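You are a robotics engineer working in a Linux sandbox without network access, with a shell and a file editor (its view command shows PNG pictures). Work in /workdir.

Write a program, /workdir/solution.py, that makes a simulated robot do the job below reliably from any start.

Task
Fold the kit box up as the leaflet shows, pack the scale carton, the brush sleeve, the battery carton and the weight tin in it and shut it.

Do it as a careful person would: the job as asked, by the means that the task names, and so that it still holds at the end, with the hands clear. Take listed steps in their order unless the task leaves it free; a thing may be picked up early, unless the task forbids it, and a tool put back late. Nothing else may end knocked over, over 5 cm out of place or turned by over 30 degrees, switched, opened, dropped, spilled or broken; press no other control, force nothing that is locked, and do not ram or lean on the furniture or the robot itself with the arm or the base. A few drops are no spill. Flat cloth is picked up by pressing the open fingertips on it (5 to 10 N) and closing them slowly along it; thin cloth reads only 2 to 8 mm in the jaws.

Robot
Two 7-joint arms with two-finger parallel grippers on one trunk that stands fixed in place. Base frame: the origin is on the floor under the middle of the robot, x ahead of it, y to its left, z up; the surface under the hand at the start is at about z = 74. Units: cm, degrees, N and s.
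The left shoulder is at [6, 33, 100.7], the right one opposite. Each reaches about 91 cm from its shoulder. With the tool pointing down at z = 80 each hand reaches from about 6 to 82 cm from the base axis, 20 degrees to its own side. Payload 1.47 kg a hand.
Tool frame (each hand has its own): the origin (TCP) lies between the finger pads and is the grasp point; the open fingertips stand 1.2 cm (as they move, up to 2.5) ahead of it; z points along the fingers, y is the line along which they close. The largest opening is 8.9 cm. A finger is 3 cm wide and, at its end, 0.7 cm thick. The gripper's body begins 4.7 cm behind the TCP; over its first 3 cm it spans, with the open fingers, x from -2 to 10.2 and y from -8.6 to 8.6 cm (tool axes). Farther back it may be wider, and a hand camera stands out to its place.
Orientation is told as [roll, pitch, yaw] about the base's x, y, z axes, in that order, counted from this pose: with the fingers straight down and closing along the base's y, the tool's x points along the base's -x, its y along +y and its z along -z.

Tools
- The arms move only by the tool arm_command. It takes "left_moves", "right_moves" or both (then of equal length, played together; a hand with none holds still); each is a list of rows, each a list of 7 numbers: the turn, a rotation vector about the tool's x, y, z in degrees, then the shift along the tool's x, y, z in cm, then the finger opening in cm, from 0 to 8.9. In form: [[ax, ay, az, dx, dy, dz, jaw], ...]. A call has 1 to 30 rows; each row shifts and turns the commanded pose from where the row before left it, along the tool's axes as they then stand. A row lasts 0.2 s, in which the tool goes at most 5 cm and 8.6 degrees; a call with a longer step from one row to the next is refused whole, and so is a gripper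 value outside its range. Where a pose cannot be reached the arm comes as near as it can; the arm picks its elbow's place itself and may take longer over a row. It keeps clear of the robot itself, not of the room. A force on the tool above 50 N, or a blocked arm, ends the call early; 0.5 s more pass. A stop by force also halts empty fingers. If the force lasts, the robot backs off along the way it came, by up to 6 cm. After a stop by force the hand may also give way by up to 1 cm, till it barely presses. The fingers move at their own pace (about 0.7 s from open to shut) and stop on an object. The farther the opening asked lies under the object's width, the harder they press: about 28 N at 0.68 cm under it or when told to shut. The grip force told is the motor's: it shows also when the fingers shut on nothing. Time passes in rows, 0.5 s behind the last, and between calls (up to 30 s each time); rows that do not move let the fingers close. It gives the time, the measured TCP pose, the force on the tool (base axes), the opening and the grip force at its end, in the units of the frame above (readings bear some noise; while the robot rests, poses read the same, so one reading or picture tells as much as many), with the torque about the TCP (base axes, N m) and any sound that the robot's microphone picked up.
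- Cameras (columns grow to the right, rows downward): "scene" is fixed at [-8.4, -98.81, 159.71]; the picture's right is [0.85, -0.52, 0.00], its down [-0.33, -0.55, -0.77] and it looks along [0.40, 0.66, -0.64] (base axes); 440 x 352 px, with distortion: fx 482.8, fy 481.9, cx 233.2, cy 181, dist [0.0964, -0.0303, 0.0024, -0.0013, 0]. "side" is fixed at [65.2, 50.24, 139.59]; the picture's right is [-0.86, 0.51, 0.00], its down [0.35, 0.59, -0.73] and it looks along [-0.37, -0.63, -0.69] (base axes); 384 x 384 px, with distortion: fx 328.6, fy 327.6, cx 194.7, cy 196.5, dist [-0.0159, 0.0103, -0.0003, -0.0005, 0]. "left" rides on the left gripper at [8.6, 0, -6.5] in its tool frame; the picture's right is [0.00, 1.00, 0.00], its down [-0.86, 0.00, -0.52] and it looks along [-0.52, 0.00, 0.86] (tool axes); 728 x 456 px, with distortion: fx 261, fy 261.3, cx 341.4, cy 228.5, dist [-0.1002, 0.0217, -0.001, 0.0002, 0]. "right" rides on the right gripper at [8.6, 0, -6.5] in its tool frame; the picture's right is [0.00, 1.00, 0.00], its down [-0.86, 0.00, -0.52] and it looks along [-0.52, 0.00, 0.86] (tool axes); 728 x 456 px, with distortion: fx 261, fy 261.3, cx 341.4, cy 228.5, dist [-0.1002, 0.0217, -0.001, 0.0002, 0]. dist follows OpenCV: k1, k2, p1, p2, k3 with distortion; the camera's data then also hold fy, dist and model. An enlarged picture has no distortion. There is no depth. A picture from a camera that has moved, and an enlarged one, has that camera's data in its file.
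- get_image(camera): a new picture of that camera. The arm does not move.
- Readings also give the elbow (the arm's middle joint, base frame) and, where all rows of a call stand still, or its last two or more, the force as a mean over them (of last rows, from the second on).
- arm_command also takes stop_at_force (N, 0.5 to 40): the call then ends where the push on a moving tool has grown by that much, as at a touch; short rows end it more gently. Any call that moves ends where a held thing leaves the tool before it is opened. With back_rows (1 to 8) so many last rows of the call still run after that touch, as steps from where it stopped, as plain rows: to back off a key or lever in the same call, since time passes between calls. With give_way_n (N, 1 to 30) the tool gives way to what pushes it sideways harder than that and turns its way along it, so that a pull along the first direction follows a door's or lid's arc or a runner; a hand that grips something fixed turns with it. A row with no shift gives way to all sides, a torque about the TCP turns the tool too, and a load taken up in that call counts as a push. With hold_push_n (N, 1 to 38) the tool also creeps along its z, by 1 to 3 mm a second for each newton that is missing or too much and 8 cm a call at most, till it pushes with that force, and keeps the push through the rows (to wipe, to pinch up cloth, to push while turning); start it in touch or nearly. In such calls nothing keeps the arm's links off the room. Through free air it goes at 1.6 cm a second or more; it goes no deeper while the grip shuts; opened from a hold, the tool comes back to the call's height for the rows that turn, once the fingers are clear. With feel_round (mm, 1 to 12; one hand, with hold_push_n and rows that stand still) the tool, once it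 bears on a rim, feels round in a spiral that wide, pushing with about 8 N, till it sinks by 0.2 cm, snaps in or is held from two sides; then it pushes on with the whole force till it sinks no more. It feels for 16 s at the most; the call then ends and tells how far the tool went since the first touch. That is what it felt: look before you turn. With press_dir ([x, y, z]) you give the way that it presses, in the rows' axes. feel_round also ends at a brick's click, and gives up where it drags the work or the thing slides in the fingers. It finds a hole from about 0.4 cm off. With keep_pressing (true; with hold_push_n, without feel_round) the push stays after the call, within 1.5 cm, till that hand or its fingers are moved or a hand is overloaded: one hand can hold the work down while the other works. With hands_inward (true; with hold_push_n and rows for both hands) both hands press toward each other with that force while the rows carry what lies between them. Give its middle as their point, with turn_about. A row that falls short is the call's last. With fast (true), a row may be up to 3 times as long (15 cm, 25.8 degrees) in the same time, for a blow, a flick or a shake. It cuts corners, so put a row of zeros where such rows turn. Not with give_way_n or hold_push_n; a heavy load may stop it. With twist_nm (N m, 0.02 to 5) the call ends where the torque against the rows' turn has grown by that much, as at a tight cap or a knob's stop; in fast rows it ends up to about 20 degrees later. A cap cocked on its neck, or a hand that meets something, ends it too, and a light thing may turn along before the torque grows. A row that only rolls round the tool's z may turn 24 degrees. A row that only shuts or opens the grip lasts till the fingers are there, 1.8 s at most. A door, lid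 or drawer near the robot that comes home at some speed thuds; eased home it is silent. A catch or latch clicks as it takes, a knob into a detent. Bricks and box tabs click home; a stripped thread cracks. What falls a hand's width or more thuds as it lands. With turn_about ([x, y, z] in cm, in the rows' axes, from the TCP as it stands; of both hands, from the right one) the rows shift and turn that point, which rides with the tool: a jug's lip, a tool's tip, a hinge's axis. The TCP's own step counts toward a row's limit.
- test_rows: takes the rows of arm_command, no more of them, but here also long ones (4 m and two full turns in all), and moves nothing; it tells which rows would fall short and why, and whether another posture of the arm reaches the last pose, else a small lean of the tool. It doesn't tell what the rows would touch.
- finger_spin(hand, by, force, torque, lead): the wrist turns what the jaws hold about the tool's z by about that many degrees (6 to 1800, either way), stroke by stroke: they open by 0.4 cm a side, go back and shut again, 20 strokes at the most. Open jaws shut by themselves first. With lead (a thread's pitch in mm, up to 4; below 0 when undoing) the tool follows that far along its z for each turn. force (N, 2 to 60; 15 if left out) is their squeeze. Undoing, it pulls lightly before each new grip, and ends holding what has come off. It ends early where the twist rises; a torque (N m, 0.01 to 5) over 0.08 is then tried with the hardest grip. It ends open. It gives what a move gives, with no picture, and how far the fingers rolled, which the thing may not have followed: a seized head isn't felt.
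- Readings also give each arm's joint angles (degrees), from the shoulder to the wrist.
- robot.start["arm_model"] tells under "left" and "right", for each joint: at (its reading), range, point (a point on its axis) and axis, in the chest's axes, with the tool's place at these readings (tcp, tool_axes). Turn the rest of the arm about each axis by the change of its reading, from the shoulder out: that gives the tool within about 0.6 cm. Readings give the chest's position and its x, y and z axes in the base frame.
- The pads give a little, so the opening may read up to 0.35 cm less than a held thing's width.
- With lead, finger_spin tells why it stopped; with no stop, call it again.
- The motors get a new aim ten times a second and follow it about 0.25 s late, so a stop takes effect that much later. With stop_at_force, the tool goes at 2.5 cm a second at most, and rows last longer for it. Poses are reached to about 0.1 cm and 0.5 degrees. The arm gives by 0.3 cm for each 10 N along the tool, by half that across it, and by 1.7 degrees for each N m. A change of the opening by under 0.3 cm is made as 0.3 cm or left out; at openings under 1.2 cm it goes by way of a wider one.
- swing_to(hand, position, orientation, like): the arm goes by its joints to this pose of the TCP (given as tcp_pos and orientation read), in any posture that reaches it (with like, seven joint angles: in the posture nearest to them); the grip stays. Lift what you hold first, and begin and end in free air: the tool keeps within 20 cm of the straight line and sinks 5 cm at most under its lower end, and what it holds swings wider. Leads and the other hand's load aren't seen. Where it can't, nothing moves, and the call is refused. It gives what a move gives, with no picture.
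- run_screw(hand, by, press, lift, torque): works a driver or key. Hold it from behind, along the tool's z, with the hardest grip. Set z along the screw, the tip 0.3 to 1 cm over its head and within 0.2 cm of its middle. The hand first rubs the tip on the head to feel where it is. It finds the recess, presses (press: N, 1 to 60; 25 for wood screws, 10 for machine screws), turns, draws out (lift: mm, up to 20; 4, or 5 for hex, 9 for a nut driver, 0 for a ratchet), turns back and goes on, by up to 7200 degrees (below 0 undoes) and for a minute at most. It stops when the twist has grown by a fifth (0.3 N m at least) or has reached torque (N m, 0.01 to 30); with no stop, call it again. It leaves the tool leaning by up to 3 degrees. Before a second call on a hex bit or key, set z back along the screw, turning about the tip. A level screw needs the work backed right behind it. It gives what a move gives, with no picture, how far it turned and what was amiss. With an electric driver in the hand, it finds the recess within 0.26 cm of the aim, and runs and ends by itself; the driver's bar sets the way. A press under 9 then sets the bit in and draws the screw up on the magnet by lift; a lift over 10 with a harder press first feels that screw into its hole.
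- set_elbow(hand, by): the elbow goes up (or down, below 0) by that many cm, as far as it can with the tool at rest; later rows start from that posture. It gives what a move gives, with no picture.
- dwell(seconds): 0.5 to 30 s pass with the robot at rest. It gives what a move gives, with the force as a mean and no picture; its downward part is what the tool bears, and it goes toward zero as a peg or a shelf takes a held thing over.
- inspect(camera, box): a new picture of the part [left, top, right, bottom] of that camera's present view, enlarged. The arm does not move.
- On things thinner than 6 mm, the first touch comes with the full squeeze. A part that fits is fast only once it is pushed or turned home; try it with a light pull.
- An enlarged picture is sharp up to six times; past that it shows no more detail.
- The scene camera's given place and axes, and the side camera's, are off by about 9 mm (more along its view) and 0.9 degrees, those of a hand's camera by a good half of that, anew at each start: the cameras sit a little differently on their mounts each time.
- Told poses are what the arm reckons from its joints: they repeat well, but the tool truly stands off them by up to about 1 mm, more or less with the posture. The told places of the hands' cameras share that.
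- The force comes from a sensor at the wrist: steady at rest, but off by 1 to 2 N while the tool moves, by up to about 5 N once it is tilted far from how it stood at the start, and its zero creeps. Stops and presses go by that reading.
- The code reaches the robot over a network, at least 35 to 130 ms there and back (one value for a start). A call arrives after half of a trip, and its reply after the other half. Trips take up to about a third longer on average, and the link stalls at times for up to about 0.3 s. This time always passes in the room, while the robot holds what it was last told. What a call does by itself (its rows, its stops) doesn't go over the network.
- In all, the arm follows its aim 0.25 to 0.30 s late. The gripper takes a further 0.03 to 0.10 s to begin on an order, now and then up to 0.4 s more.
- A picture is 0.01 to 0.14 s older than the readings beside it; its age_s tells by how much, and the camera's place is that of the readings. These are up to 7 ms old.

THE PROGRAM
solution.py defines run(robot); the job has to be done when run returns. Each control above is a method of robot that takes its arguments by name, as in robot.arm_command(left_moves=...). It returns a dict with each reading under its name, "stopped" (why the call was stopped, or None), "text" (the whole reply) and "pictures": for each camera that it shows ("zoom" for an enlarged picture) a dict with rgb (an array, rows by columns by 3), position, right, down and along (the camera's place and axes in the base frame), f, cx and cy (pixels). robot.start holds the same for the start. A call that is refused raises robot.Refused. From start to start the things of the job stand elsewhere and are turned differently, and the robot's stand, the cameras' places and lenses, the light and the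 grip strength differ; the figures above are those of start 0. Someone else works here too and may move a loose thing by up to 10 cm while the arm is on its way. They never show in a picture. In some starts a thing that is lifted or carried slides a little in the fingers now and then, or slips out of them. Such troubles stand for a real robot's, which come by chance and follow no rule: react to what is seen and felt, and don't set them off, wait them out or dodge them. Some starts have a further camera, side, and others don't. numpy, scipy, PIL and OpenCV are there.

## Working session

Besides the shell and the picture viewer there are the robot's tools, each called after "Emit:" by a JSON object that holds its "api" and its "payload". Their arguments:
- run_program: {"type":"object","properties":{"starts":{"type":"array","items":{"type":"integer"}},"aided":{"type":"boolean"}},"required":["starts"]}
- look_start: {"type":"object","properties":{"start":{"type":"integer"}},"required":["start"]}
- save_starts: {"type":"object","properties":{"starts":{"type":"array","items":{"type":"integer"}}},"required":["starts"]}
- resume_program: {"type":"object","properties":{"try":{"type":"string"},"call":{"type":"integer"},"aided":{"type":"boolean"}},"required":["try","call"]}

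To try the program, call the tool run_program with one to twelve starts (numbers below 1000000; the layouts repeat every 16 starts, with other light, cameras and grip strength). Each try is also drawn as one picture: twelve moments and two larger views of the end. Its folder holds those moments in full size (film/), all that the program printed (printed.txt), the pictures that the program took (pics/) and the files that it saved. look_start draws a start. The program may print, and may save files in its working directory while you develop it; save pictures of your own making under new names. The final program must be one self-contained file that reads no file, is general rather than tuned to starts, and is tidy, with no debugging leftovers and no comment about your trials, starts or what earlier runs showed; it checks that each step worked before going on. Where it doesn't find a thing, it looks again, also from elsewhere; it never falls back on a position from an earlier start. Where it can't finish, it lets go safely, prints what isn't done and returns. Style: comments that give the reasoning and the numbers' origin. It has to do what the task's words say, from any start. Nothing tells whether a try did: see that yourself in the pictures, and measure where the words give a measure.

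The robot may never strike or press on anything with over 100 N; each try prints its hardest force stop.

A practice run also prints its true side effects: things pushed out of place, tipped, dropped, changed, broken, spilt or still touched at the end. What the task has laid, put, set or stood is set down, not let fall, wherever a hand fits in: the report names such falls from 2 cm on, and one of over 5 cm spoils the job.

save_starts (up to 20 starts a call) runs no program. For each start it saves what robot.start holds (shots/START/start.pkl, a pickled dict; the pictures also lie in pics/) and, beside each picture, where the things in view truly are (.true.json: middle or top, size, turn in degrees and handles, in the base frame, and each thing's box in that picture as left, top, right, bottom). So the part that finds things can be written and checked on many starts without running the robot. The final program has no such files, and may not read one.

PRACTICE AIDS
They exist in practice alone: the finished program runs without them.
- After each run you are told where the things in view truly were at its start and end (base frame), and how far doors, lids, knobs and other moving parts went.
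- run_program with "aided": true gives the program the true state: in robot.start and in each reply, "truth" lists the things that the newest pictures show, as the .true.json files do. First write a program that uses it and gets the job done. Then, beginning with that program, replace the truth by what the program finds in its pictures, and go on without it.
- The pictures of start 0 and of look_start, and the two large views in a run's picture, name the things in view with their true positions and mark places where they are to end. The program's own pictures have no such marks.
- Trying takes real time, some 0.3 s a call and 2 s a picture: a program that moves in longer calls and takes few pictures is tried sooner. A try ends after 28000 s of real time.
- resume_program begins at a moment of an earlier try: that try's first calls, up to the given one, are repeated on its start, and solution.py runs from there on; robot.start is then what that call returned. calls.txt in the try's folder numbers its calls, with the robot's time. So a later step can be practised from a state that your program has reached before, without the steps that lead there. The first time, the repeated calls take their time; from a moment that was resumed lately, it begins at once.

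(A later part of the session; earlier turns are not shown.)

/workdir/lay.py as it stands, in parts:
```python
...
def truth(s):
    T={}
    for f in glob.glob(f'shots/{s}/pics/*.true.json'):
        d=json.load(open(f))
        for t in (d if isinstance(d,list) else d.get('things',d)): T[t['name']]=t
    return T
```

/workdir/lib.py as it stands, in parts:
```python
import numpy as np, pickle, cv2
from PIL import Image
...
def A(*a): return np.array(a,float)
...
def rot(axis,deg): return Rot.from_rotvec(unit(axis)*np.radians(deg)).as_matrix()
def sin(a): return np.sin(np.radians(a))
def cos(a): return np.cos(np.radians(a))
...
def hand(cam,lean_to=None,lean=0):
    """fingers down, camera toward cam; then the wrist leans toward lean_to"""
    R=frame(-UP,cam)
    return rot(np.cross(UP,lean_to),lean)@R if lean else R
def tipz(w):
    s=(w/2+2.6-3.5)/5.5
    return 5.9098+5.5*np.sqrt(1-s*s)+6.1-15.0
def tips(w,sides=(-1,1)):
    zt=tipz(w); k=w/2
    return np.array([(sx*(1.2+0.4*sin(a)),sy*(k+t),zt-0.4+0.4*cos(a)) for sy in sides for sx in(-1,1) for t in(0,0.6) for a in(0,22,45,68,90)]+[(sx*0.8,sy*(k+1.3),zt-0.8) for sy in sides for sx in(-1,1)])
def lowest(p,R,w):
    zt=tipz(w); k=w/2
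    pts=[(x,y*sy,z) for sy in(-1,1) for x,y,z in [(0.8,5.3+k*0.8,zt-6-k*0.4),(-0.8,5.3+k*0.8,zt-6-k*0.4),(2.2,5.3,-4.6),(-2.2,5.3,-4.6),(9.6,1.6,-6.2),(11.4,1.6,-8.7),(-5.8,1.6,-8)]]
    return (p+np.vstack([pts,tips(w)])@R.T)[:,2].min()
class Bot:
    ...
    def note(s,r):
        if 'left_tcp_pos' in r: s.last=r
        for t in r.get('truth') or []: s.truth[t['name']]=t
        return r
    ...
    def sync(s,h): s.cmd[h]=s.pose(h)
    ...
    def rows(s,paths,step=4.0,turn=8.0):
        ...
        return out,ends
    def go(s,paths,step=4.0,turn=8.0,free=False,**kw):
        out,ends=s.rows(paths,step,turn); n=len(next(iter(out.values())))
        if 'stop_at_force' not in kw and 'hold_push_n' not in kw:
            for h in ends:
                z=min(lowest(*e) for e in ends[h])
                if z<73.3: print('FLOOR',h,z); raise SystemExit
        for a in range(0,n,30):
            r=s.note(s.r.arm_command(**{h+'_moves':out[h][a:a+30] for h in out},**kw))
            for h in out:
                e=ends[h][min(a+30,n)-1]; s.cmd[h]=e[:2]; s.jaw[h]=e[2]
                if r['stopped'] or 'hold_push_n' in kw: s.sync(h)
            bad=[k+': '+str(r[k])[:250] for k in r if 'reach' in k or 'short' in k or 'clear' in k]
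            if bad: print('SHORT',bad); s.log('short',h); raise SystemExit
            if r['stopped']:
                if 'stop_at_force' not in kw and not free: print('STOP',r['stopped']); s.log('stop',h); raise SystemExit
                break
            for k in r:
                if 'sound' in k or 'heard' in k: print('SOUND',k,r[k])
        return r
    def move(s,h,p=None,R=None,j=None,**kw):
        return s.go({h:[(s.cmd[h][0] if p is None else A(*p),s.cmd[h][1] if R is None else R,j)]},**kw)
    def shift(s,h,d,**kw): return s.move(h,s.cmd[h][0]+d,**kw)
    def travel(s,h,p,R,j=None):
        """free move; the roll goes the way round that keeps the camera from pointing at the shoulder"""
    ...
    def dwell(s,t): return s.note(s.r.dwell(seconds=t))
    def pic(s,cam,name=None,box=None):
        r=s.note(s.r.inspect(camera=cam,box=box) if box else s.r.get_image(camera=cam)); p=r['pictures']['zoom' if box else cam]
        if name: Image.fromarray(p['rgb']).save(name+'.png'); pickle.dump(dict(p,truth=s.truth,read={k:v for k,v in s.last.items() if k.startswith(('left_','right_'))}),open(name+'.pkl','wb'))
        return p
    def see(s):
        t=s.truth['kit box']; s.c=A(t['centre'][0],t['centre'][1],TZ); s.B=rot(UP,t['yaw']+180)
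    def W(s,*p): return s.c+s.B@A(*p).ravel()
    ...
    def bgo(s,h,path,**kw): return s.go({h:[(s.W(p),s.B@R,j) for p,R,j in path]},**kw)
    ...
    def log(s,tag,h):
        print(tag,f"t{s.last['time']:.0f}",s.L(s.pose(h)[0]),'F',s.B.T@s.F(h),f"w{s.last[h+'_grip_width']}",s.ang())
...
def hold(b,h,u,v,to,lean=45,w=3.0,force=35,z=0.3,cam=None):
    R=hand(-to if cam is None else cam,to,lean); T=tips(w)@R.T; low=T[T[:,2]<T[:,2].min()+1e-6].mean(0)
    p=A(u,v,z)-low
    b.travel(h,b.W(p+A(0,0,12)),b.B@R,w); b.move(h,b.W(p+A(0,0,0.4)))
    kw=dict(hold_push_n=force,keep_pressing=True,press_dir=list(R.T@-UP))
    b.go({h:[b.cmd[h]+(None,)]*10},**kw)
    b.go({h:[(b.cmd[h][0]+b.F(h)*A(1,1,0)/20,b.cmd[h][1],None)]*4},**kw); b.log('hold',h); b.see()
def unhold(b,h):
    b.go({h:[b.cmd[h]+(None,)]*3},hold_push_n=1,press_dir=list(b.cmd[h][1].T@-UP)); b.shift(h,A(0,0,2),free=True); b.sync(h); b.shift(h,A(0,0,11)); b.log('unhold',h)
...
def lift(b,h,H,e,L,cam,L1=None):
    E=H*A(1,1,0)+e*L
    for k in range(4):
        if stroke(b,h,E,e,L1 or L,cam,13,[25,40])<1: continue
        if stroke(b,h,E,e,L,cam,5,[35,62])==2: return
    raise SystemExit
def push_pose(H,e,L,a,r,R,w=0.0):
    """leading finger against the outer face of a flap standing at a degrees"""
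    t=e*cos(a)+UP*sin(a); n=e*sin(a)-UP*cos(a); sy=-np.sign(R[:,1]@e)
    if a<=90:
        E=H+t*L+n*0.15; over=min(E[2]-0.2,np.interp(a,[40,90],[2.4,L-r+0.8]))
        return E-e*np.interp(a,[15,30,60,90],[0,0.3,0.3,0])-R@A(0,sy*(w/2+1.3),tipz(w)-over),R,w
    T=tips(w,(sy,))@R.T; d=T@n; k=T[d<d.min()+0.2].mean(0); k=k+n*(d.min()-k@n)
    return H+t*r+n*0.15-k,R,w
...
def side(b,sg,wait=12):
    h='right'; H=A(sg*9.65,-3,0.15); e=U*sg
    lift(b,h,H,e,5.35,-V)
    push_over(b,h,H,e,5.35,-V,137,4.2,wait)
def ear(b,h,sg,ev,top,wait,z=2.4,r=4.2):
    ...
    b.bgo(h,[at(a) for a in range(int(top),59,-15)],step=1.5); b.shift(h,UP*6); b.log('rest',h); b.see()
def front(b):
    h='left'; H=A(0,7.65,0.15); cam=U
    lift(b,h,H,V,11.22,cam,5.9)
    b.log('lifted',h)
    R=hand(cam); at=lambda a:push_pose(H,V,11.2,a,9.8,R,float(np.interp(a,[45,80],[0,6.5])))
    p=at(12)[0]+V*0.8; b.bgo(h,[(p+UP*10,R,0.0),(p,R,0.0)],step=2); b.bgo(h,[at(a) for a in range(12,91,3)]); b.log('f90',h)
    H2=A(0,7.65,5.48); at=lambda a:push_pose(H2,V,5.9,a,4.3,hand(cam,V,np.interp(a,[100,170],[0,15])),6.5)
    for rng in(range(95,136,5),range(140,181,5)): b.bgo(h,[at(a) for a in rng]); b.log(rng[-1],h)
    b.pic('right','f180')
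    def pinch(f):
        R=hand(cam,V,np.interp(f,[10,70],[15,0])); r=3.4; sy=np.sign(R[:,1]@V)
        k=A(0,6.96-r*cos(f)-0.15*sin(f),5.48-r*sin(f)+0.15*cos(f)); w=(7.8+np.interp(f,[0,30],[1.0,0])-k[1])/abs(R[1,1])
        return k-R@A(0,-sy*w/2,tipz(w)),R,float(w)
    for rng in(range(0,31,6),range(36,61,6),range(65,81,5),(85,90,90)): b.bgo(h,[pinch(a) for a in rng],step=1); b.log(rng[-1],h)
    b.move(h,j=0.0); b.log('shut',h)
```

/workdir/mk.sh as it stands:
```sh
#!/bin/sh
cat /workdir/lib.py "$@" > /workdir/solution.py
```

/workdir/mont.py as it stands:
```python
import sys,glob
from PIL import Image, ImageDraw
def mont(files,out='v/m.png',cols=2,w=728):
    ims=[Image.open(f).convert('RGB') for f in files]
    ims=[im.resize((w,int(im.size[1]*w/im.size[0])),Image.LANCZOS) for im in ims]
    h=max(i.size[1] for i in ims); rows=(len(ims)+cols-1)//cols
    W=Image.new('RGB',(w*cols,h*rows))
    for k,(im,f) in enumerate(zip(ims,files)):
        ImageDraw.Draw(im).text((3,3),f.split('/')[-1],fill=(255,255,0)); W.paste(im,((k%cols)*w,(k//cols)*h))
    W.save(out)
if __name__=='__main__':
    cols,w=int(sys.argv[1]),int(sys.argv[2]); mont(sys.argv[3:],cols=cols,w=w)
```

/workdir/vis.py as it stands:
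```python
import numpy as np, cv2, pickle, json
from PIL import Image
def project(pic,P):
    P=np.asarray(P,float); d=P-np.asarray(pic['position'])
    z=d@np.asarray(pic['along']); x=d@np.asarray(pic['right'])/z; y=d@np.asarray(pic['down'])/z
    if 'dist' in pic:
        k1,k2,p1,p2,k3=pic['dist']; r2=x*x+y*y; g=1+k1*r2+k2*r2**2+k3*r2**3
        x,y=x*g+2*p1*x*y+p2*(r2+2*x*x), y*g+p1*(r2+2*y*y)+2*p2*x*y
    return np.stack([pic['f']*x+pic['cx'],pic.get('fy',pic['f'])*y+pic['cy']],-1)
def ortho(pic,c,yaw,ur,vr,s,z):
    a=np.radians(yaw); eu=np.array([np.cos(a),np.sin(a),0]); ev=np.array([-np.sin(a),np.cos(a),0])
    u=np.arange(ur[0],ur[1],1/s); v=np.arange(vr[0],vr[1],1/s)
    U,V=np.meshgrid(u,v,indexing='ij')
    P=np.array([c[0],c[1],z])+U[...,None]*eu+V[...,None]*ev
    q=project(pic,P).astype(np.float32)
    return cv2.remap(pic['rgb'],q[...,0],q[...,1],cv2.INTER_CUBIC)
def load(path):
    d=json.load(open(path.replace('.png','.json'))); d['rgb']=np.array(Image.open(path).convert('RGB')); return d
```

View /workdir/v/m.png

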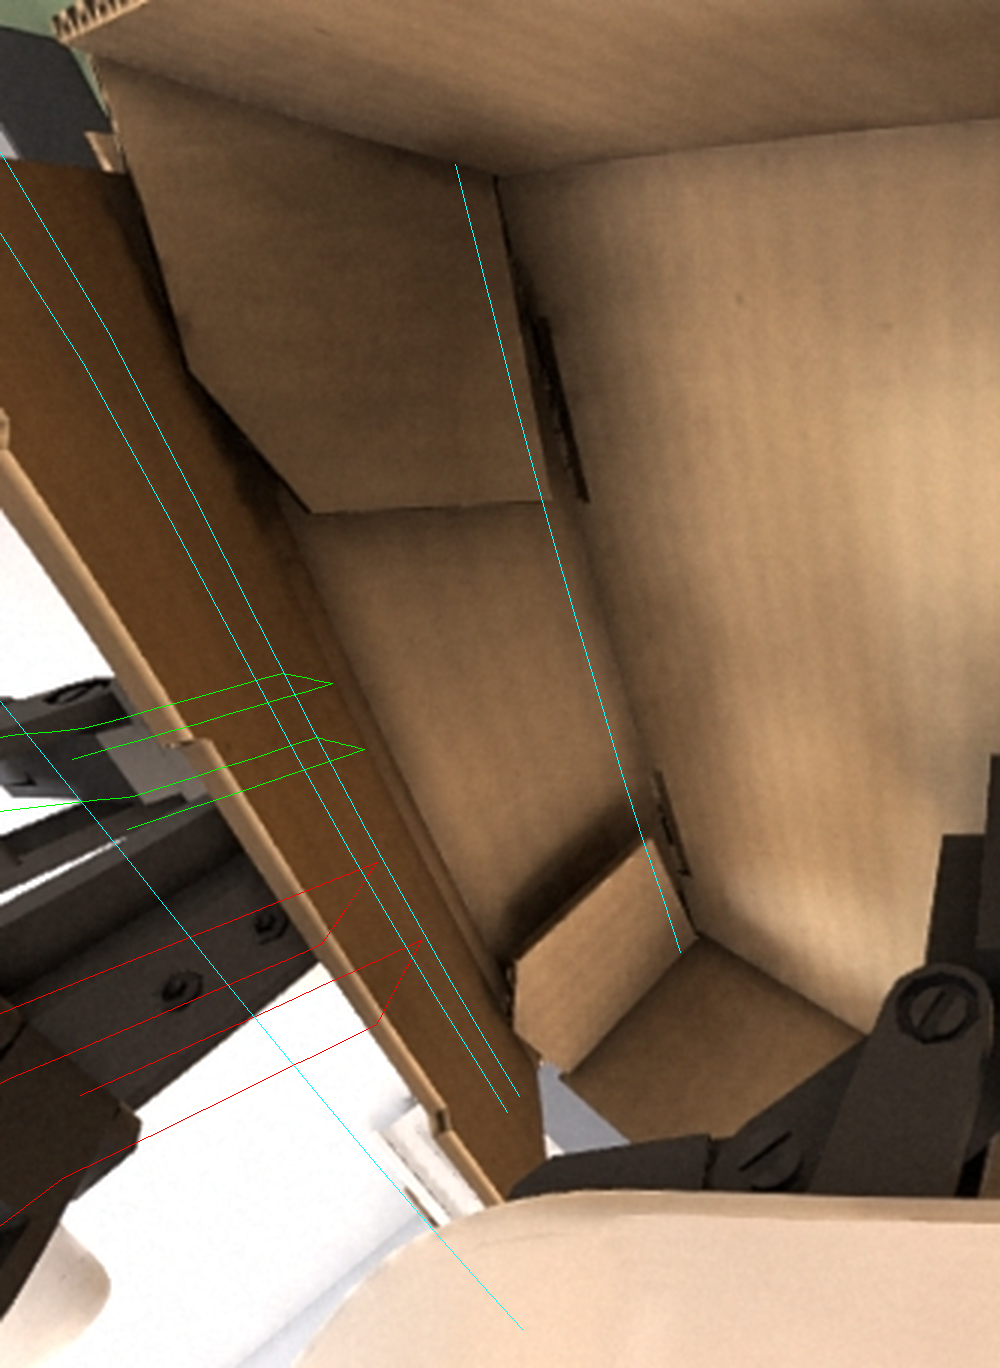

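```bash
cd /workdir && python -c "
import pickle
p=pickle.load(open('runs/036_start7/f180.pkl','rb'))
print({k:v for k,v in p.items() if k not in('rgb','truth','read')})
"; cat runs/036_start7/pics/156_right.json; ls runs/036_start7/pics shots/7/pics; cat shots/7/pics/*right.json | head -c 900
```

```text
{'position': array([ 53.35, -26.95,  82.15]), 'right': array([ 0.0434, -0.8585, -0.5109]), 'down': array([-0.8517, -0.299 ,  0.4303]), 'along': array([-0.5223,  0.4165, -0.7441]), 'f': 261.0, 'cx': 341.4, 'cy': 228.5, 'fy': 261.3, 'dist': array([-0.1002,  0.0217, -0.001 ,  0.0002,  0.    ]), 'model': 'radial', 'age_s': 0.09}
{"position": [53.35, -26.95, 82.15], "right": [0.0434, -0.8585, -0.5109], "down": [-0.8517, -0.299, 0.4303], "along": [-0.5223, 0.4165, -0.7441], "f": 261.0, "cx": 341.4, "cy": 228.5, "fy": 261.3, "dist": [-0.1002, 0.0217, -0.001, 0.0002, 0], "model": "radial", "age_s": 0.09}runs/036_start7/pics:
156_right.json
156_right.png

shots/7/pics:
000_left.json
000_left.png
000_left.true.json
000_right.json
000_right.png
000_right.true.json
000_scene.json
000_scene.png
000_scene.true.json
000_side.json
000_side.png
000_side.true.json
{"position": [34.36, -17.03, 107.86], "right": [-0.0024, 1.0, 0.0006], "down": [0.8555, 0.0017, 0.5179], "along": [0.5179, 0.0017, -0.8555], "f": 261.0, "cx": 341.4, "cy": 228.5, "fy": 261.3, "dist": [-0.1002, 0.0217, -0.001, 0.0002, 0], "model": "radial", "age_s": 0.1}
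```

```bash
cd /workdir && cat > exp/e11.py <<'E'
from_vis=None
def prj(pic,P):
    d=P-pic['position']; z=d@pic['along']; return A(pic['f']*(d@pic['right'])/z+pic['cx'],pic['f']*(d@pic['down'])/z+pic['cy'])
def zoom(b,cam,P,half,name):
    q=prj(b.pic(cam),P); b.pic(cam,name,[int(q[0]-half),int(q[1]-half),int(q[0]+half),int(q[1]+half)])
def run(robot):
    b=Bot(robot)
    b.pic('left','l'); zoom(b,'side',b.W(0,6,6),45,'s'); zoom(b,'scene',b.W(0,6,6),45,'c'); b.log('now','left')
E
./mk.sh exp/e11.py
```

```text
(no output)
```

Emit:
{"api": "resume_program", "payload": {"try": "036_start7", "call": 121, "aided": true}}

```text
start 7: the program ran to its end; ended at 318 s after 5 calls; force stops 0; side effects: kit is still touched; kit inner is still touched; picture: runs/037_start7/film.png
truly, at the start (base frame, cm): kit box middle [46.5, -15.5, 74.1], turned -179.0 degrees; scale carton middle [54.6, 13.2, 75.9], turned -90.0 degrees; kit box inside top [46.5, -15.7, 74.3], turned -179.0 degrees; brush sleeve middle [46.6, 13.2, 75.7], turned -90.0 degrees; battery carton middle [40.6, 14.1, 75.7], turned -90.0 degrees; weight tin middle [34.1, 12.1, 75.8], turned -90.0 degrees; kit box right side middle [34.2, -15.7, 74.1], turned to 0.0 degrees (shut 90.0, open 0.0); kit box back wall middle [46.7, -25.9, 74.1], turned to -0.0 degrees (shut 90.0, open 0.0); kit box front wall middle [46.4, -5.2, 74.1], turned to -0.0 degrees (shut 90.0, open 0.0); kit box right back ear middle [34.4, -26.0, 74.1], turned to 0.0 degrees (shut 90.0, open 0.0); kit box right front ear middle [34.1, -5.5, 74.1], turned to -0.0 degrees (shut 90.0, open 0.0); kit box wall top middle [46.3, -2.2, 74.1], turned to -0.0 degrees (shut 90.0, open 0.0); kit box left side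 middle [58.9, -15.4, 74.1], turned to 0.0 degrees (shut 90.0, open 0.0); kit box inner wall middle [46.3, 0.7, 74.1], turned to -0.0 degrees (shut 90.0, open 0.0); kit box left back ear middle [59.0, -25.6, 74.1], turned to 0.0 degrees (shut 90.0, open 0.0); kit box lid middle [46.8, -35.7, 74.1], turned to 0.0 degrees (shut 90.0, open 0.0)
truly, at the end (base frame, cm): kit box middle [44.7, -18.7, 74.1], turned -178.0 degrees; scale carton middle [54.6, 13.2, 75.9], turned -90.0 degrees; kit box inside top [44.7, -18.9, 74.3], turned -178.0 degrees; brush sleeve middle [46.6, 13.2, 75.7], turned -90.0 degrees; battery carton middle [40.6, 14.1, 75.7], turned -90.0 degrees; weight tin middle [34.1, 12.1, 75.8], turned -90.0 degrees; kit box wall top middle [44.5, -11.6, 79.7], turned to 45.3 degrees (shut 90.0, open 0.0); kit box inner wall middle [44.6, -14.2, 81.1], turned to 14.5 degrees (shut 90.0, open 0.0); kit box front wall middle [44.5, -11.2, 76.8], turned to 93.4 degrees (shut 90.0, open 0.0); kit box back wall middle [45.1, -29.0, 74.1], turned to 0.0 degrees (shut 90.0, open 0.0); kit box right back ear middle [37.7, -26.6, 77.4], turned to 83.5 degrees (shut 90.0, open 0.0); kit box left back ear middle [52.4, -26.1, 77.4], turned to 83.0 degrees (shut 90.0, open 0.0); kit box left front ear middle [52.0, -12.0, 77.3], turned to 106.1 degrees (shut 90.0, open 0.0); kit box right front ear middle [37.1, -12.5, 77.3], turned to 105.7 degrees (shut 90.0, open 0.0); kit box right side middle [34.5, -19.1, 76.8], turned to 77.8 degrees (shut 90.0, open 0.0); kit box left side middle [55.0, -18.4, 76.8], turned to 77.5 degrees (shut 90.0, open 0.0)
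truly, parts that move: kit box right side turns from 90 (shut) to 0 (open) degrees: 0 at the start, 0 to 78.7 on the way, 77.8 at the end; kit box back wall turns from 90 (shut) to 0 (open) degrees: -0 at the start, -0 to -0 on the way, 0 at the end; kit box front wall turns from 90 (shut) to 0 (open) degrees: -0 at the start, -0 to 93.7 on the way, 93.4 at the end; kit box right back ear turns from 90 (shut) to 0 (open) degrees: 0 at the start, 0 to 83.6 on the way, 83.5 at the end; kit box right front ear turns from 90 (shut) to 0 (open) degrees: -0 at the start, -0 to 107.7 on the way, 105.7 at the end; kit box wall top turns from 90 (shut) to 0 (open) degrees: -0 at the start, -0 to 45.3 on the way, 45.3 at the end; kit box left side turns from 90 (shut) to 0 (open) degrees: 0 at the start, 0 to 77.5 on the way, 77.5 at the end; kit box inner wall turns from 90 (shut) to 0 (open) degrees: -0 at the start, -0 to 15.9 on the way, 14.5 at the end
now t317 [0.08 6.96 7.17] F [0.51 0.38 6.2 ] w6.76 box [44.7, -18.7, 74.1] -178 t0 | fw=93 iw=14 lbe=83 lfe=106 ls=78 rbe=84 rfe=106 rs=78 wt=45
```

```bash
cd /workdir && R=runs/037_start7; python mont.py 3 620 $R/l.png $R/s.png $R/c.png
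```

```text
(no output)
```

View /workdir/v/m.png

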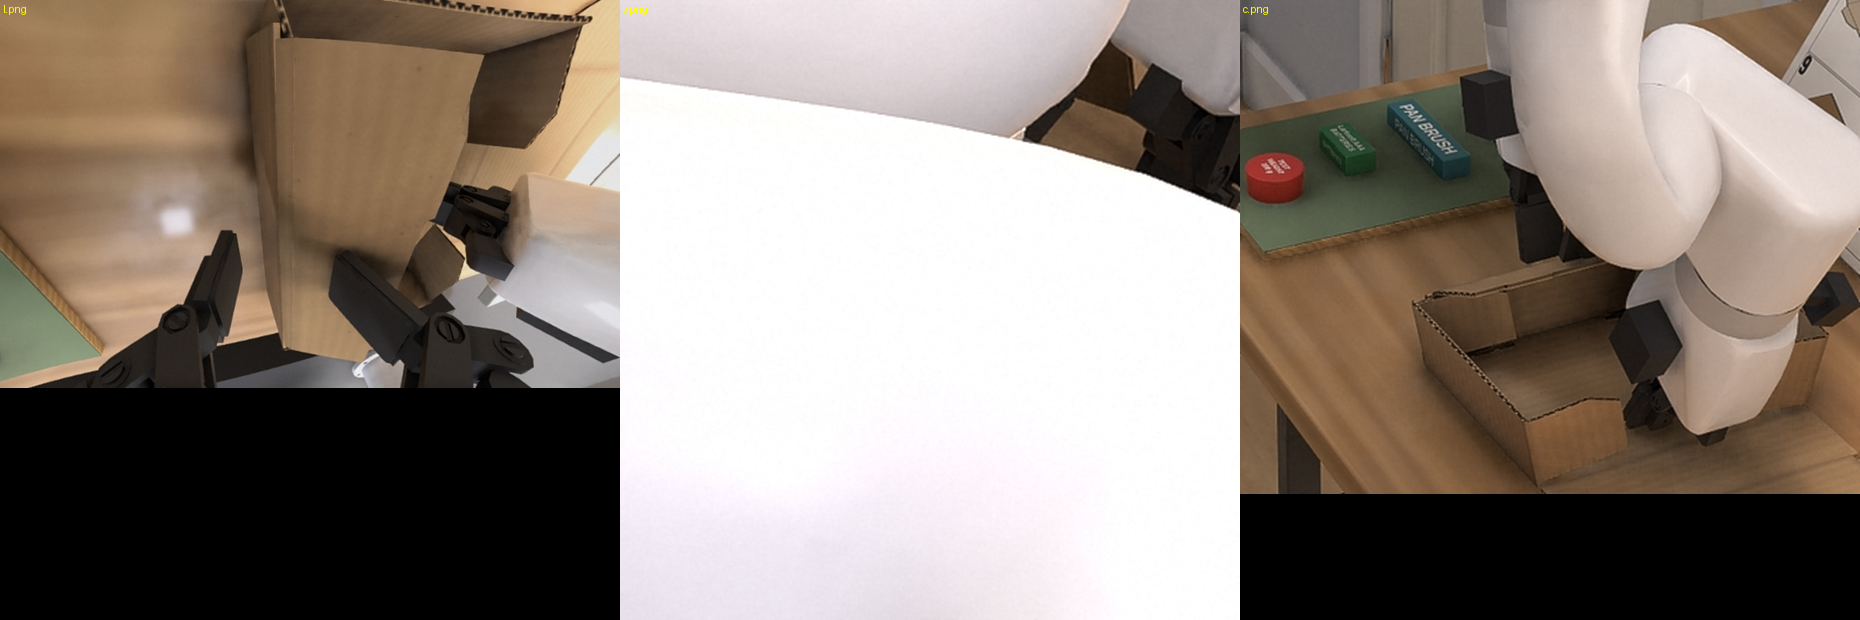

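```bash
cd /workdir
python - <<'E'
s=open('lib.py').read()
a=s.index("    def go(s,paths"); b=s.index("    def move(s,h,p=None")
s=s[:a]+'''    def go(s,paths,step=4.0,turn=8.0,free=False,**kw):
        out,ends=s.rows(paths,step,turn); n=len(next(iter(out.values())))
        if 'stop_at_force' not in kw and 'hold_push_n' not in kw:
            for h in ends:
                z=min(lowest(*e) for e in ends[h])
                if z<73.3: print('FLOOR',h,z); raise SystemExit
        for a in range(0,n,30):
            r=s.note(s.r.arm_command(**{h+'_moves':out[h][a:a+30] for h in out},**kw))
            for h in out:
                e=ends[h][min(a+30,n)-1]; s.cmd[h]=e[:2]; s.jaw[h]=e[2]
                if r['stopped'] or 'hold_push_n' in kw: s.sync(h)
            bad=[k+': '+str(r[k])[:250] for k in r if 'reach' in k or 'short' in k or 'clear' in k]
            if bad: print('SHORT',bad); s.log('short',h); raise SystemExit
            for k in r:
                if 'sound' in k or 'heard' in k: print('SOUND',k,r[k])
            if r['stopped']:
                if 'left the tool' in r['stopped'] and not free:
                    k=a+int(re.search(r'row (\\d+)',r['stopped']).group(1))-1; print('(left the tool)')
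                    return s.go({h:ends[h][k:] for h in ends},step,turn,**kw)
                if 'stop_at_force' not in kw and not free: print('STOP',r['stopped']); s.log('stop',h); raise SystemExit
                break
        return r
'''+s[b:]
s=s.replace("import numpy as np, pickle, cv2","import numpy as np, pickle, cv2, re")
s=s[:s.index("def front(b):")]
s+='''def prj(pic,P):
    d=P-pic['position']; z=d@pic['along']; return A(pic['f']*(d@pic['right'])/z+pic['cx'],pic['f']*(d@pic['down'])/z+pic['cy'])
def zoom(b,cam,P,half,name):
    q=prj(b.r.start['pictures'].get(cam) or b.pic(cam),P); b.pic(cam,name,[int(q[0]-half),int(q[1]-half),int(q[0]+half),int(q[1]+half)])
def touch(P,n,R,w=0.0):
    """TCP pose whose closed tip touches the plane (P, outer normal n) at P"""
    T=tips(w)@R.T; d=T@n; k=np.exp(-(d-d.min())/0.12); k=k@T/k.sum(); k=k+n*(d.min()-k@n)
    return P-k,R,w
def vz(a): return A(0,cos(a),sin(a))
def inner_pt(T,r):
    K=A(0,7.65,5.48)+0.69*vz(90+min(T*0.75,90)); return K+r*vz(90+T)+0.15*vz(T)
def prefold(b,top=135):
    h='left'; H=A(0,7.65,0.15); R=hand(U); at=lambda a:push_pose(H,V,11.2,a,9.8,R)
    p=at(12)[0]+V*0.8; b.bgo(h,[(p+UP*10,R,0.0),(p,R,0.0)],step=2); b.bgo(h,[at(a) for a in range(12,91,3)]); b.log('f90',h)
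    at=lambda T:touch(inner_pt(T,np.interp(T,[0,90,135],[3.7,3.9,4.2])),vz(T),R)
    for T0 in range(0,top,45): b.bgo(h,[at(T) for T in range(T0+5,min(T0+45,top)+1,5)]); b.log(min(T0+45,top),h)
    b.dwell(10); b.pic('right','pre')
    b.bgo(h,[at(T) for T in range(top,44,-15)]); b.bgo(h,[(A(0,9,15),R,0.0)],step=1.5); b.log('rest',h)
def pinch(b):
    h='left'
    def outer(P,th,w):
        R=hand(U,V,th); return P-R@A(0,np.sign(R[:,1]@V)*w/2,tipz(w)),R,float(w)
    wall=lambda a,s:A(0,7.65,0.15)+s*vz(a)+0.15*vz(a-90)
    P=wall(40,3.5); p,R,w=outer(P,45,8.9)
    b.bgo(h,[(p-R[:,2]*9+UP*3,R,8.9),(p-R[:,2]*5,R,8.9),(p,R,8.9)],step=2); b.log('in',h)
    b.bgo(h,[outer(wall(a,3.2),np.interp(a,[40,70],[45,38]),8.9) for a in range(45,91,5)]); b.log('up',h); b.pic('left','up')
    def at(T):
        P=inner_pt(T,np.interp(T,[90,180],[3.8,3.0])); th=np.interp(T,[50,90,130,170],[48,32,15,0]); w=(7.8-P[1])/cos(th)
        return outer(P+w*vz(-th),th,w)
    for rng in(range(45,91,5),range(95,121,5),range(125,151,5),range(155,166,5),(170,175),(180,180,180)): b.bgo(h,[at(T) for T in rng],step=1); b.log(rng[-1],h); rng[-1] in(90,120) and b.pic('left',f'p{rng[-1]}')
    b.move(h,j=0.3); b.log('shut',h); b.pic('right','shut')
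    b.move(h,j=4.0); b.log('open',h); b.shift(h,UP*8); b.log('off',h)
'''
open('lib.py','w').write(s)
E
cat > exp/e11.py <<'E'
def run(robot):
    b=Bot(robot); b.jaw['right']=0.0
    prefold(b); pinch(b)
E
./mk.sh exp/e11.py
```

```text
(no output)
```

Emit:
{"api": "resume_program", "payload": {"try": "036_start7", "call": 117, "aided": true}}

```text
start 7: the program ran to its end; ended at 319 s after 5 calls; force stops 1, the hardest at 55 N; side effects: kit is still touched; kit inner is still touched; picture: runs/038_start7/film.png
truly, at the start (base frame, cm): kit box middle [46.5, -15.5, 74.1], turned -179.0 degrees; scale carton middle [54.6, 13.2, 75.9], turned -90.0 degrees; kit box inside top [46.5, -15.7, 74.3], turned -179.0 degrees; brush sleeve middle [46.6, 13.2, 75.7], turned -90.0 degrees; battery carton middle [40.6, 14.1, 75.7], turned -90.0 degrees; weight tin middle [34.1, 12.1, 75.8], turned -90.0 degrees; kit box right side middle [34.2, -15.7, 74.1], turned to 0.0 degrees (shut 90.0, open 0.0); kit box back wall middle [46.7, -25.9, 74.1], turned to -0.0 degrees (shut 90.0, open 0.0); kit box front wall middle [46.4, -5.2, 74.1], turned to -0.0 degrees (shut 90.0, open 0.0); kit box right back ear middle [34.4, -26.0, 74.1], turned to 0.0 degrees (shut 90.0, open 0.0); kit box right front ear middle [34.1, -5.5, 74.1], turned to -0.0 degrees (shut 90.0, open 0.0); kit box wall top middle [46.3, -2.2, 74.1], turned to -0.0 degrees (shut 90.0, open 0.0); kit box left side middle [58.9, -15.4, 74.1], turned to 0.0 degrees (shut 90.0, open 0.0); kit box inner wall middle [46.3, 0.7, 74.1], turned to -0.0 degrees (shut 90.0, open 0.0); kit box left back ear middle [59.0, -25.6, 74.1], turned to 0.0 degrees (shut 90.0, open 0.0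); kit box lid middle [46.8, -35.7, 74.1], turned to 0.0 degrees (shut 90.0, open 0.0)
truly, at the end (base frame, cm): kit box middle [44.8, -18.9, 74.1], turned -178.0 degrees; scale carton middle [54.6, 13.2, 75.9], turned -90.0 degrees; kit box inside top [44.8, -19.1, 74.3], turned -178.0 degrees; brush sleeve middle [46.6, 13.2, 75.7], turned -90.0 degrees; battery carton middle [40.6, 14.1, 75.7], turned -90.0 degrees; weight tin middle [34.1, 12.1, 75.8], turned -90.0 degrees; kit box inner wall middle [44.7, -15.0, 80.3], turned to 28.7 degrees (shut 90.0, open 0.0); kit box wall top middle [44.6, -12.2, 79.6], turned to 44.1 degrees (shut 90.0, open 0.0); kit box back wall middle [45.2, -29.2, 74.2], turned to 0.0 degrees (shut 90.0, open 0.0); kit box front wall middle [44.6, -11.6, 76.8], turned to 97.4 degrees (shut 90.0, open 0.0); kit box right back ear middle [37.5, -26.8, 77.5], turned to 83.5 degrees (shut 90.0, open 0.0); kit box left back ear middle [52.6, -26.3, 77.5], turned to 83.0 degrees (shut 90.0, open 0.0); kit box left front ear middle [52.7, -13.1, 77.3], turned to 126.9 degrees (shut 90.0, open 0.0); kit box right front ear middle [36.5, -13.7, 77.3], turned to 127.5 degrees (shut 90.0, open 0.0); kit box right side middle [34.5, -19.3, 76.7], turned to 74.7 degrees (shut 90.0, open 0.0); kit box left side middle [55.2, -18.6, 76.7], turned to 75.1 degrees (shut 90.0, open 0.0)
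truly, parts that move: kit box right side turns from 90 (shut) to 0 (open) degrees: 0 at the start, 0 to 78.7 on the way, 74.7 at the end; kit box back wall turns from 90 (shut) to 0 (open) degrees: -0 at the start, -0 to -0 on the way, 0 at the end; kit box front wall turns from 90 (shut) to 0 (open) degrees: -0 at the start, -0 to 98 on the way, 97.4 at the end; kit box right back ear turns from 90 (shut) to 0 (open) degrees: 0 at the start, 0 to 83.6 on the way, 83.5 at the end; kit box right front ear turns from 90 (shut) to 0 (open) degrees: -0 at the start, -0 to 135 on the way, 127.5 at the end; kit box wall top turns from 90 (shut) to 0 (open) degrees: -0 at the start, -0 to 49.6 on the way, 44.1 at the end; kit box left side turns from 90 (shut) to 0 (open) degrees: 0 at the start, 0 to 76.9 on the way, 75.1 at the end; kit box inner wall turns from 90 (shut) to 0 (open) degrees: -0 at the start, -0 to 28.7 on the way, 28.7 at the end
f90 t312 [-0.03  9.11 11.54] F [ 0.16  1.7  -0.5 ] w0.0 box [44.7, -18.7, 74.1] -178 t0 | fw=81 iw=7 lbe=83 lfe=87 ls=77 rbe=84 rfe=87 rs=78 wt=14
45 t314 [ 0.02  5.46 11.06] F [0.12 3.5  0.1 ] w0.0 box [44.7, -18.7, 74.1] -178 t0 | fw=94 iw=13 lbe=83 lfe=110 ls=76 rbe=84 rfe=112 rs=78 wt=23
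90 t317 [0.15 3.39 9.08] F [-3.78 12.14 13.3 ] w0.0 box [44.7, -18.7, 74.1] -178 t0 | fw=98 iw=17 lbe=83 lfe=125 ls=75 rbe=84 rfe=135 rs=76 wt=50
STOP stopped in row 7 (left hand): the force on the tool passed its limit at 55 N (the readings are from after the stop); the commanded pose is now the measured one
stop t319 [0.39 2.85 8.93] F [-1.89  3.27  5.4 ] w0.0 box [44.8, -18.9, 74.1] -178 t0 | fw=97 iw=29 lbe=83 lfe=127 ls=75 rbe=84 rfe=128 rs=75 wt=44
```

```bash
cd /workdir
cat > /tmp/o.py <<'E'
import numpy as np,cv2,sys
sys.path.insert(0,'/workdir')
from vis import *; from lay import truth
from PIL import Image
ims=[]
half=[(9.05,19.15),(9.75,13.25),(13.85,13.25),(15,11.3),(15,-11.3),(13.85,-13.25),(9.6,-13.25),(13.5,-18.5),(13.5,-24.8),(8.5,-27.2),(7.4,-31.7)]
poly=np.array(half+[(-u,v) for u,v in half[::-1]])
for s in range(16):
    T=truth(s); p=load(f'shots/{s}/pics/000_scene.png'); S=3
    im=ortho(p,(0,0),0,(5,95),(-75,45),S,74).copy()
    t=T['kit box']; a=np.radians(t['yaw']+180); B=np.array([[np.cos(a),-np.sin(a)],[np.sin(a),np.cos(a)]])
    q=poly@B.T+t['centre'][:2]; px=lambda q:np.int32(np.c_[(q[:,1]+75)*S,(q[:,0]-5)*S])
    cv2.polylines(im,[px(q)],True,(255,0,0),1)
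    for n,c in(('goods board',(0,255,0)),('leaflet',(0,0,255))):
        if n in T:
            t2=T[n]; a=np.radians(t2['yaw']); B=np.array([[np.cos(a),-np.sin(a)],[np.sin(a),np.cos(a)]]); sz=np.array(t2['size'][:2])/2
            cv2.polylines(im,[px(np.array([(1,1),(1,-1),(-1,-1),(-1,1)])*sz@B.T+t2['centre'][:2])],True,c,1)
    for x in(20,40,60,80): cv2.line(im,(0,(x-5)*S),(8,(x-5)*S),(255,255,0),1)
    im=np.ascontiguousarray(im[::-1,::-1]); cv2.putText(im,str(s),(3,14),0,0.5,(255,255,0),1); ims.append(im)
    print(s,t['centre'][:2],round((t['yaw']+360)%360-180),'minx %.1f'%q[:,0].min(),'board',T['goods board']['centre'][:2],T['goods board']['yaw'],'leaf',T.get('leaflet',{}).get('centre'),T.get('leaflet',{}).get('yaw'))
Image.fromarray(np.vstack([np.hstack(ims[i:i+4]) for i in range(0,16,4)])).save('v/m.png')
print(sorted(T)); print(T['leaflet'])
E
python /tmp/o.py
```

```text
0 [37.5, -12.6] 4 minx 21.7 board [42.7, 16.4] -87.0 leaf [71.8, -10.2, 87.3] -88.0
1 [48.1, -22.7] -4 minx 32.3 board [47.7, 12.6] -89.0 leaf None None
2 [47.2, -19.6] 3 minx 31.6 board [53.4, 16.1] -93.0 leaf None None
3 [45.6, -14.4] -29 minx 21.8 board [53.8, 16.4] 85.0 leaf [82.9, -13.1, 87.3] -91.0Traceback (most recent call last):
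  File "/tmp/o.py", line 20, in <module>
    print(s,t['centre'][:2],round((t['yaw']+360)%360-180),'minx %.1f'%q[:,0].min(),'board',T['goods board']['centre'][:2],T['goods board']['yaw'],'leaf',T.get('leaflet',{}).get('centre'),T.get('leaflet',{}).get('yaw'))
                                                                                           ~^^^^^^^^^^^^^^^
KeyError: 'goods board'
```

View /workdir/v/m.png

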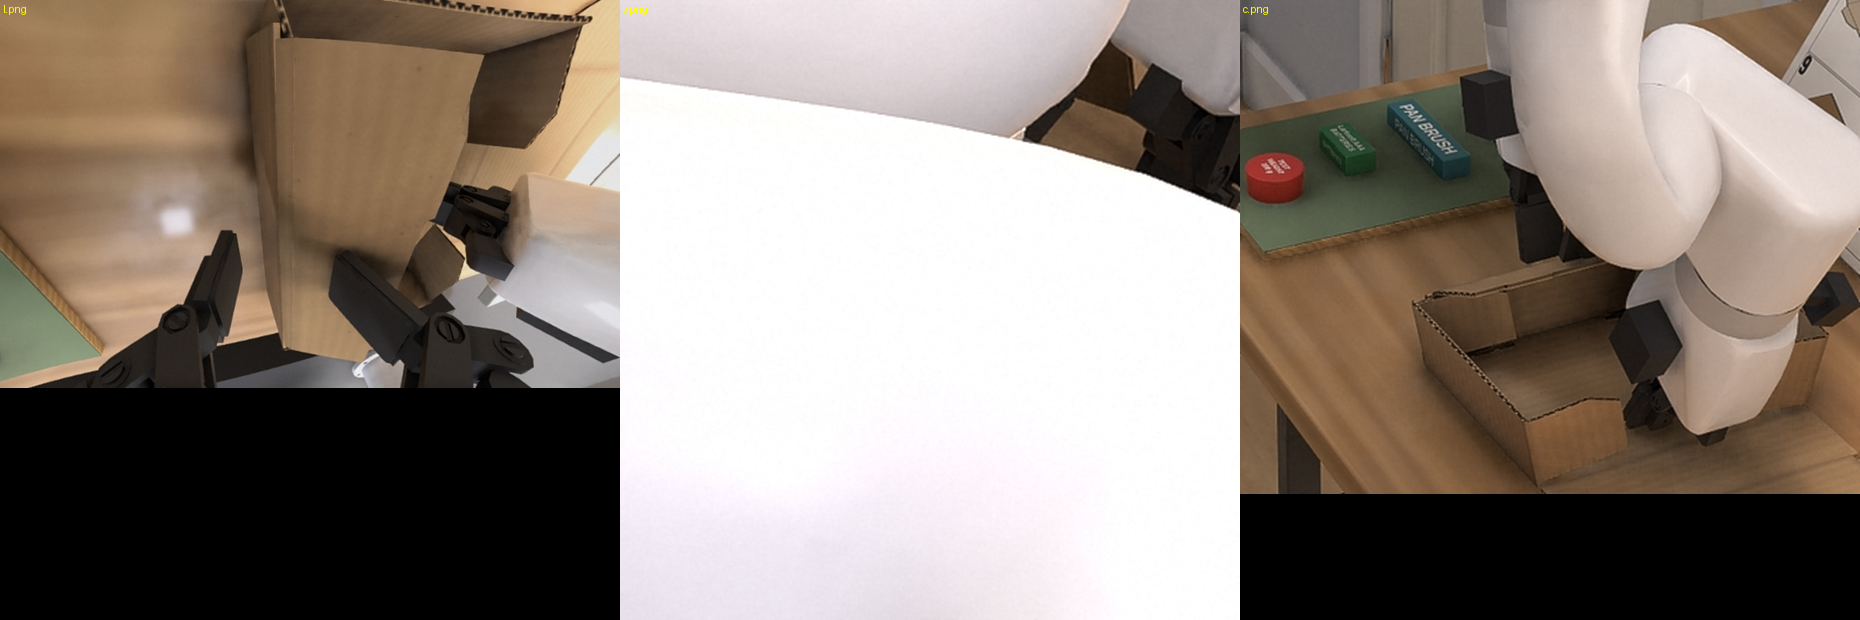

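```bash
cd /workdir && sed -i "s/T\['goods board'\]\['centre'\]\[:2\],T\['goods board'\]\['yaw'\]/T.get('goods board',{}).get('centre'),T.get('goods board',{}).get('yaw')/; s/^print(sorted(T)).*/print(truth(0)['leaflet'])/" /tmp/o.py && python /tmp/o.py
```

```text
0 [37.5, -12.6] 4 minx 21.7 board [42.7, 16.4, 74.4] -87.0 leaf [71.8, -10.2, 87.3] -88.0
1 [48.1, -22.7] -4 minx 32.3 board [47.7, 12.6, 74.4] -89.0 leaf None None
2 [47.2, -19.6] 3 minx 31.6 board [53.4, 16.1, 74.4] -93.0 leaf None None
3 [45.6, -14.4] -29 minx 21.8 board [53.8, 16.4, 74.4] 85.0 leaf [82.9, -13.1, 87.3] -91.0
4 [46.3, -10.5] -4 minx 30.5 board None None leaf None None
5 [39.7, -18.9] -7 minx 23.3 board [46.3, 11.7, 74.4] -100.0 leaf [76.3, -12.6, 87.3] -96.0
6 [35.8, -7.3] -14 minx 16.7 board [38.4, 22.5, 74.4] -92.0 leaf [68.8, 4.4, 87.3] -87.0
7 [46.5, -15.5] 1 minx 31.3 board None None leaf None None
8 [43.6, -17.0] 5 minx 27.7 board [40.5, 17.2, 74.4] -88.0 leaf [69.9, -14.3, 87.3] -94.0
9 [49.1, -16.9] -32 minx 24.5 board [49.4, 15.9, 74.4] -81.0 leaf None None
10 [43.1, -18.7] -26 minx 20.1 board [44.7, 17.0, 74.4] -106.0 leaf None None
11 [39.6, -18.1] 19 minx 21.7 board [46.2, 13.4, 74.4] -88.0 leaf None None
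12 [46.6, -11.2] 11 minx 29.7 board None None leaf None None
13 [46.0, -13.6] -3 minx 30.4 board [50.3, 18.8, 74.4] -85.0 leaf None None
14 [38.4, -25.4] -8 minx 21.6 board [50.2, 7.4, 74.4] 77.0 leaf None None
15 [43.2, -17.9] -14 minx 24.1 board [45.5, 19.8, 74.4] -89.0 leaf None None
{'name': 'leaflet', 'centre': [71.8, -10.2, 87.3], 'size': [42.0, 19.3, 26.5], 'yaw': -88.0, 'tilt': 0, 'foot_top_z': [74.0, 100.5], 'box': [-21, 252, 300, 458]}
```

View /workdir/v/m.png

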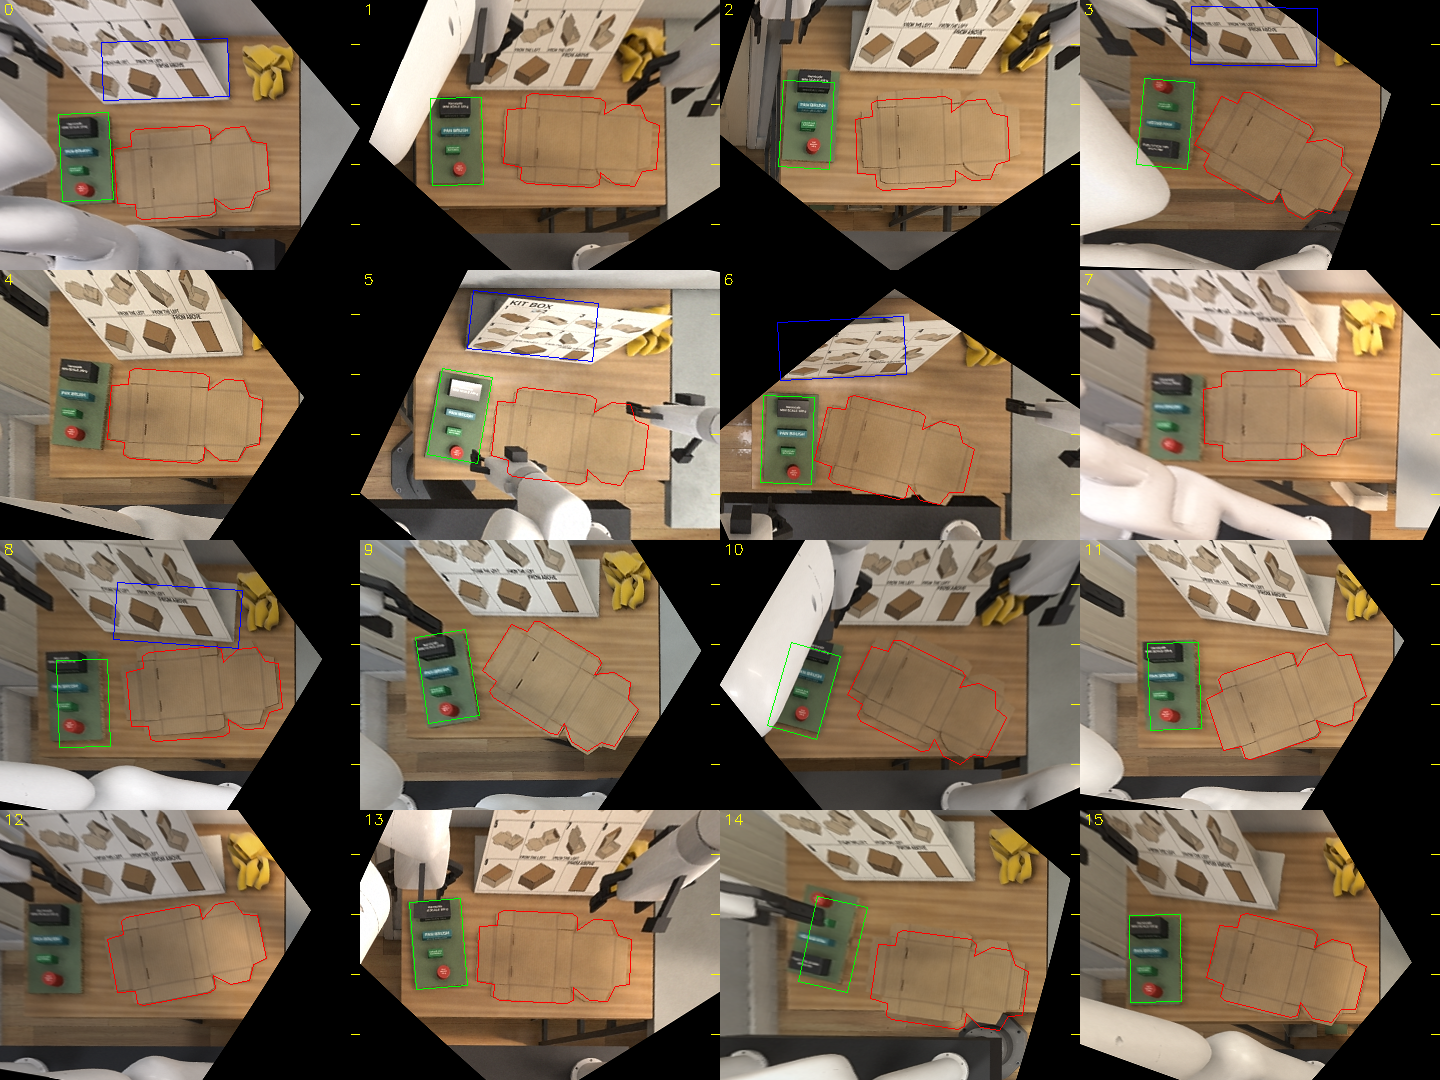

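```bash
cd /workdir
cat >> lib.py <<'E'
def drag(b,c,yaw):
    """both hands press and slide the blank to centre c, yaw"""
    pts={'left':A(0,10,0.3),'right':A(0,-17,0.3)}; Rs={'left':hand(V),'right':hand(-V)}
    for h in pts: b.travel(h,b.W(pts[h]+UP*12),b.B@Rs[h],0.0)
    b.go({h:[(b.W(pts[h]+UP*(tipz(0)+0.4)),b.cmd[h][1],None)] for h in pts})
    b.go({h:[b.cmd[h]+(None,)]*6 for h in pts},hold_push_n=12); b.log('press','left'); b.log('press','right')
    c0=b.c; y0=np.degrees(np.arctan2(b.B[1,0],b.B[0,0])); c=A(c[0],c[1],TZ)
    n=int(max(np.linalg.norm(c-c0),abs(yaw-y0)*0.3)/0.5)+1
    b.go({h:[(c0+(c-c0)*t+rot(UP,(yaw-y0)*t+1e-9)@(b.cmd[h][0]-c0),rot(UP,(yaw-y0)*t+1e-9)@b.cmd[h][1],None) for t in np.arange(1,n+1)/n] for h in pts},hold_push_n=12)
    b.log('dragged','left'); b.log('dragged','right')
    b.go({h:[(b.cmd[h][0]+UP*k,b.cmd[h][1],None) for k in(1,10)] for h in pts})
    for h in pts: b.sync(h)
    b.see()
E
sed -i 's/push_over(b,h,H,e,5.35,-V,137,4.2,wait)/push_over(b,h,H,e,5.35,-V,150,4.4,wait)/' lib.py
cat > exp/e12.py <<'E'
def run(robot):
    b=Bot(robot); h='right'
    drag(b,(46,-19),-4)
    b.travel(h,b.W(-13,-12,20),b.B@hand(-V),0.0)
    hold(b,'left',0,4,V,w=0.0)
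    side(b,-1)
    b.shift(h,UP*6); b.move(h,b.W(-8,-10,20)); b.move(h,b.W(14,-10,20))
    side(b,1)
    b.move(h,b.W(10,-12,16))
    ear(b,h,1,-1,148,8)
    ear(b,h,-1,-1,148,8)
    unhold(b,'left'); b.travel('left',b.W(0,20,20),b.B@hand(V),0.0)
    b.move(h,b.W(0,-14,18)); hold(b,'right',0,-4.5,-V,30,0.0,cam=U)
    ear(b,'left',1,1,140,8)
    ear(b,'left',-1,1,140,8)
    lift(b,'left',A(0,7.65,0.15),V,11.22,U,5.9)
    prefold(b); pinch(b)
E
./mk.sh exp/e12.py
```

```text
(no output)
```

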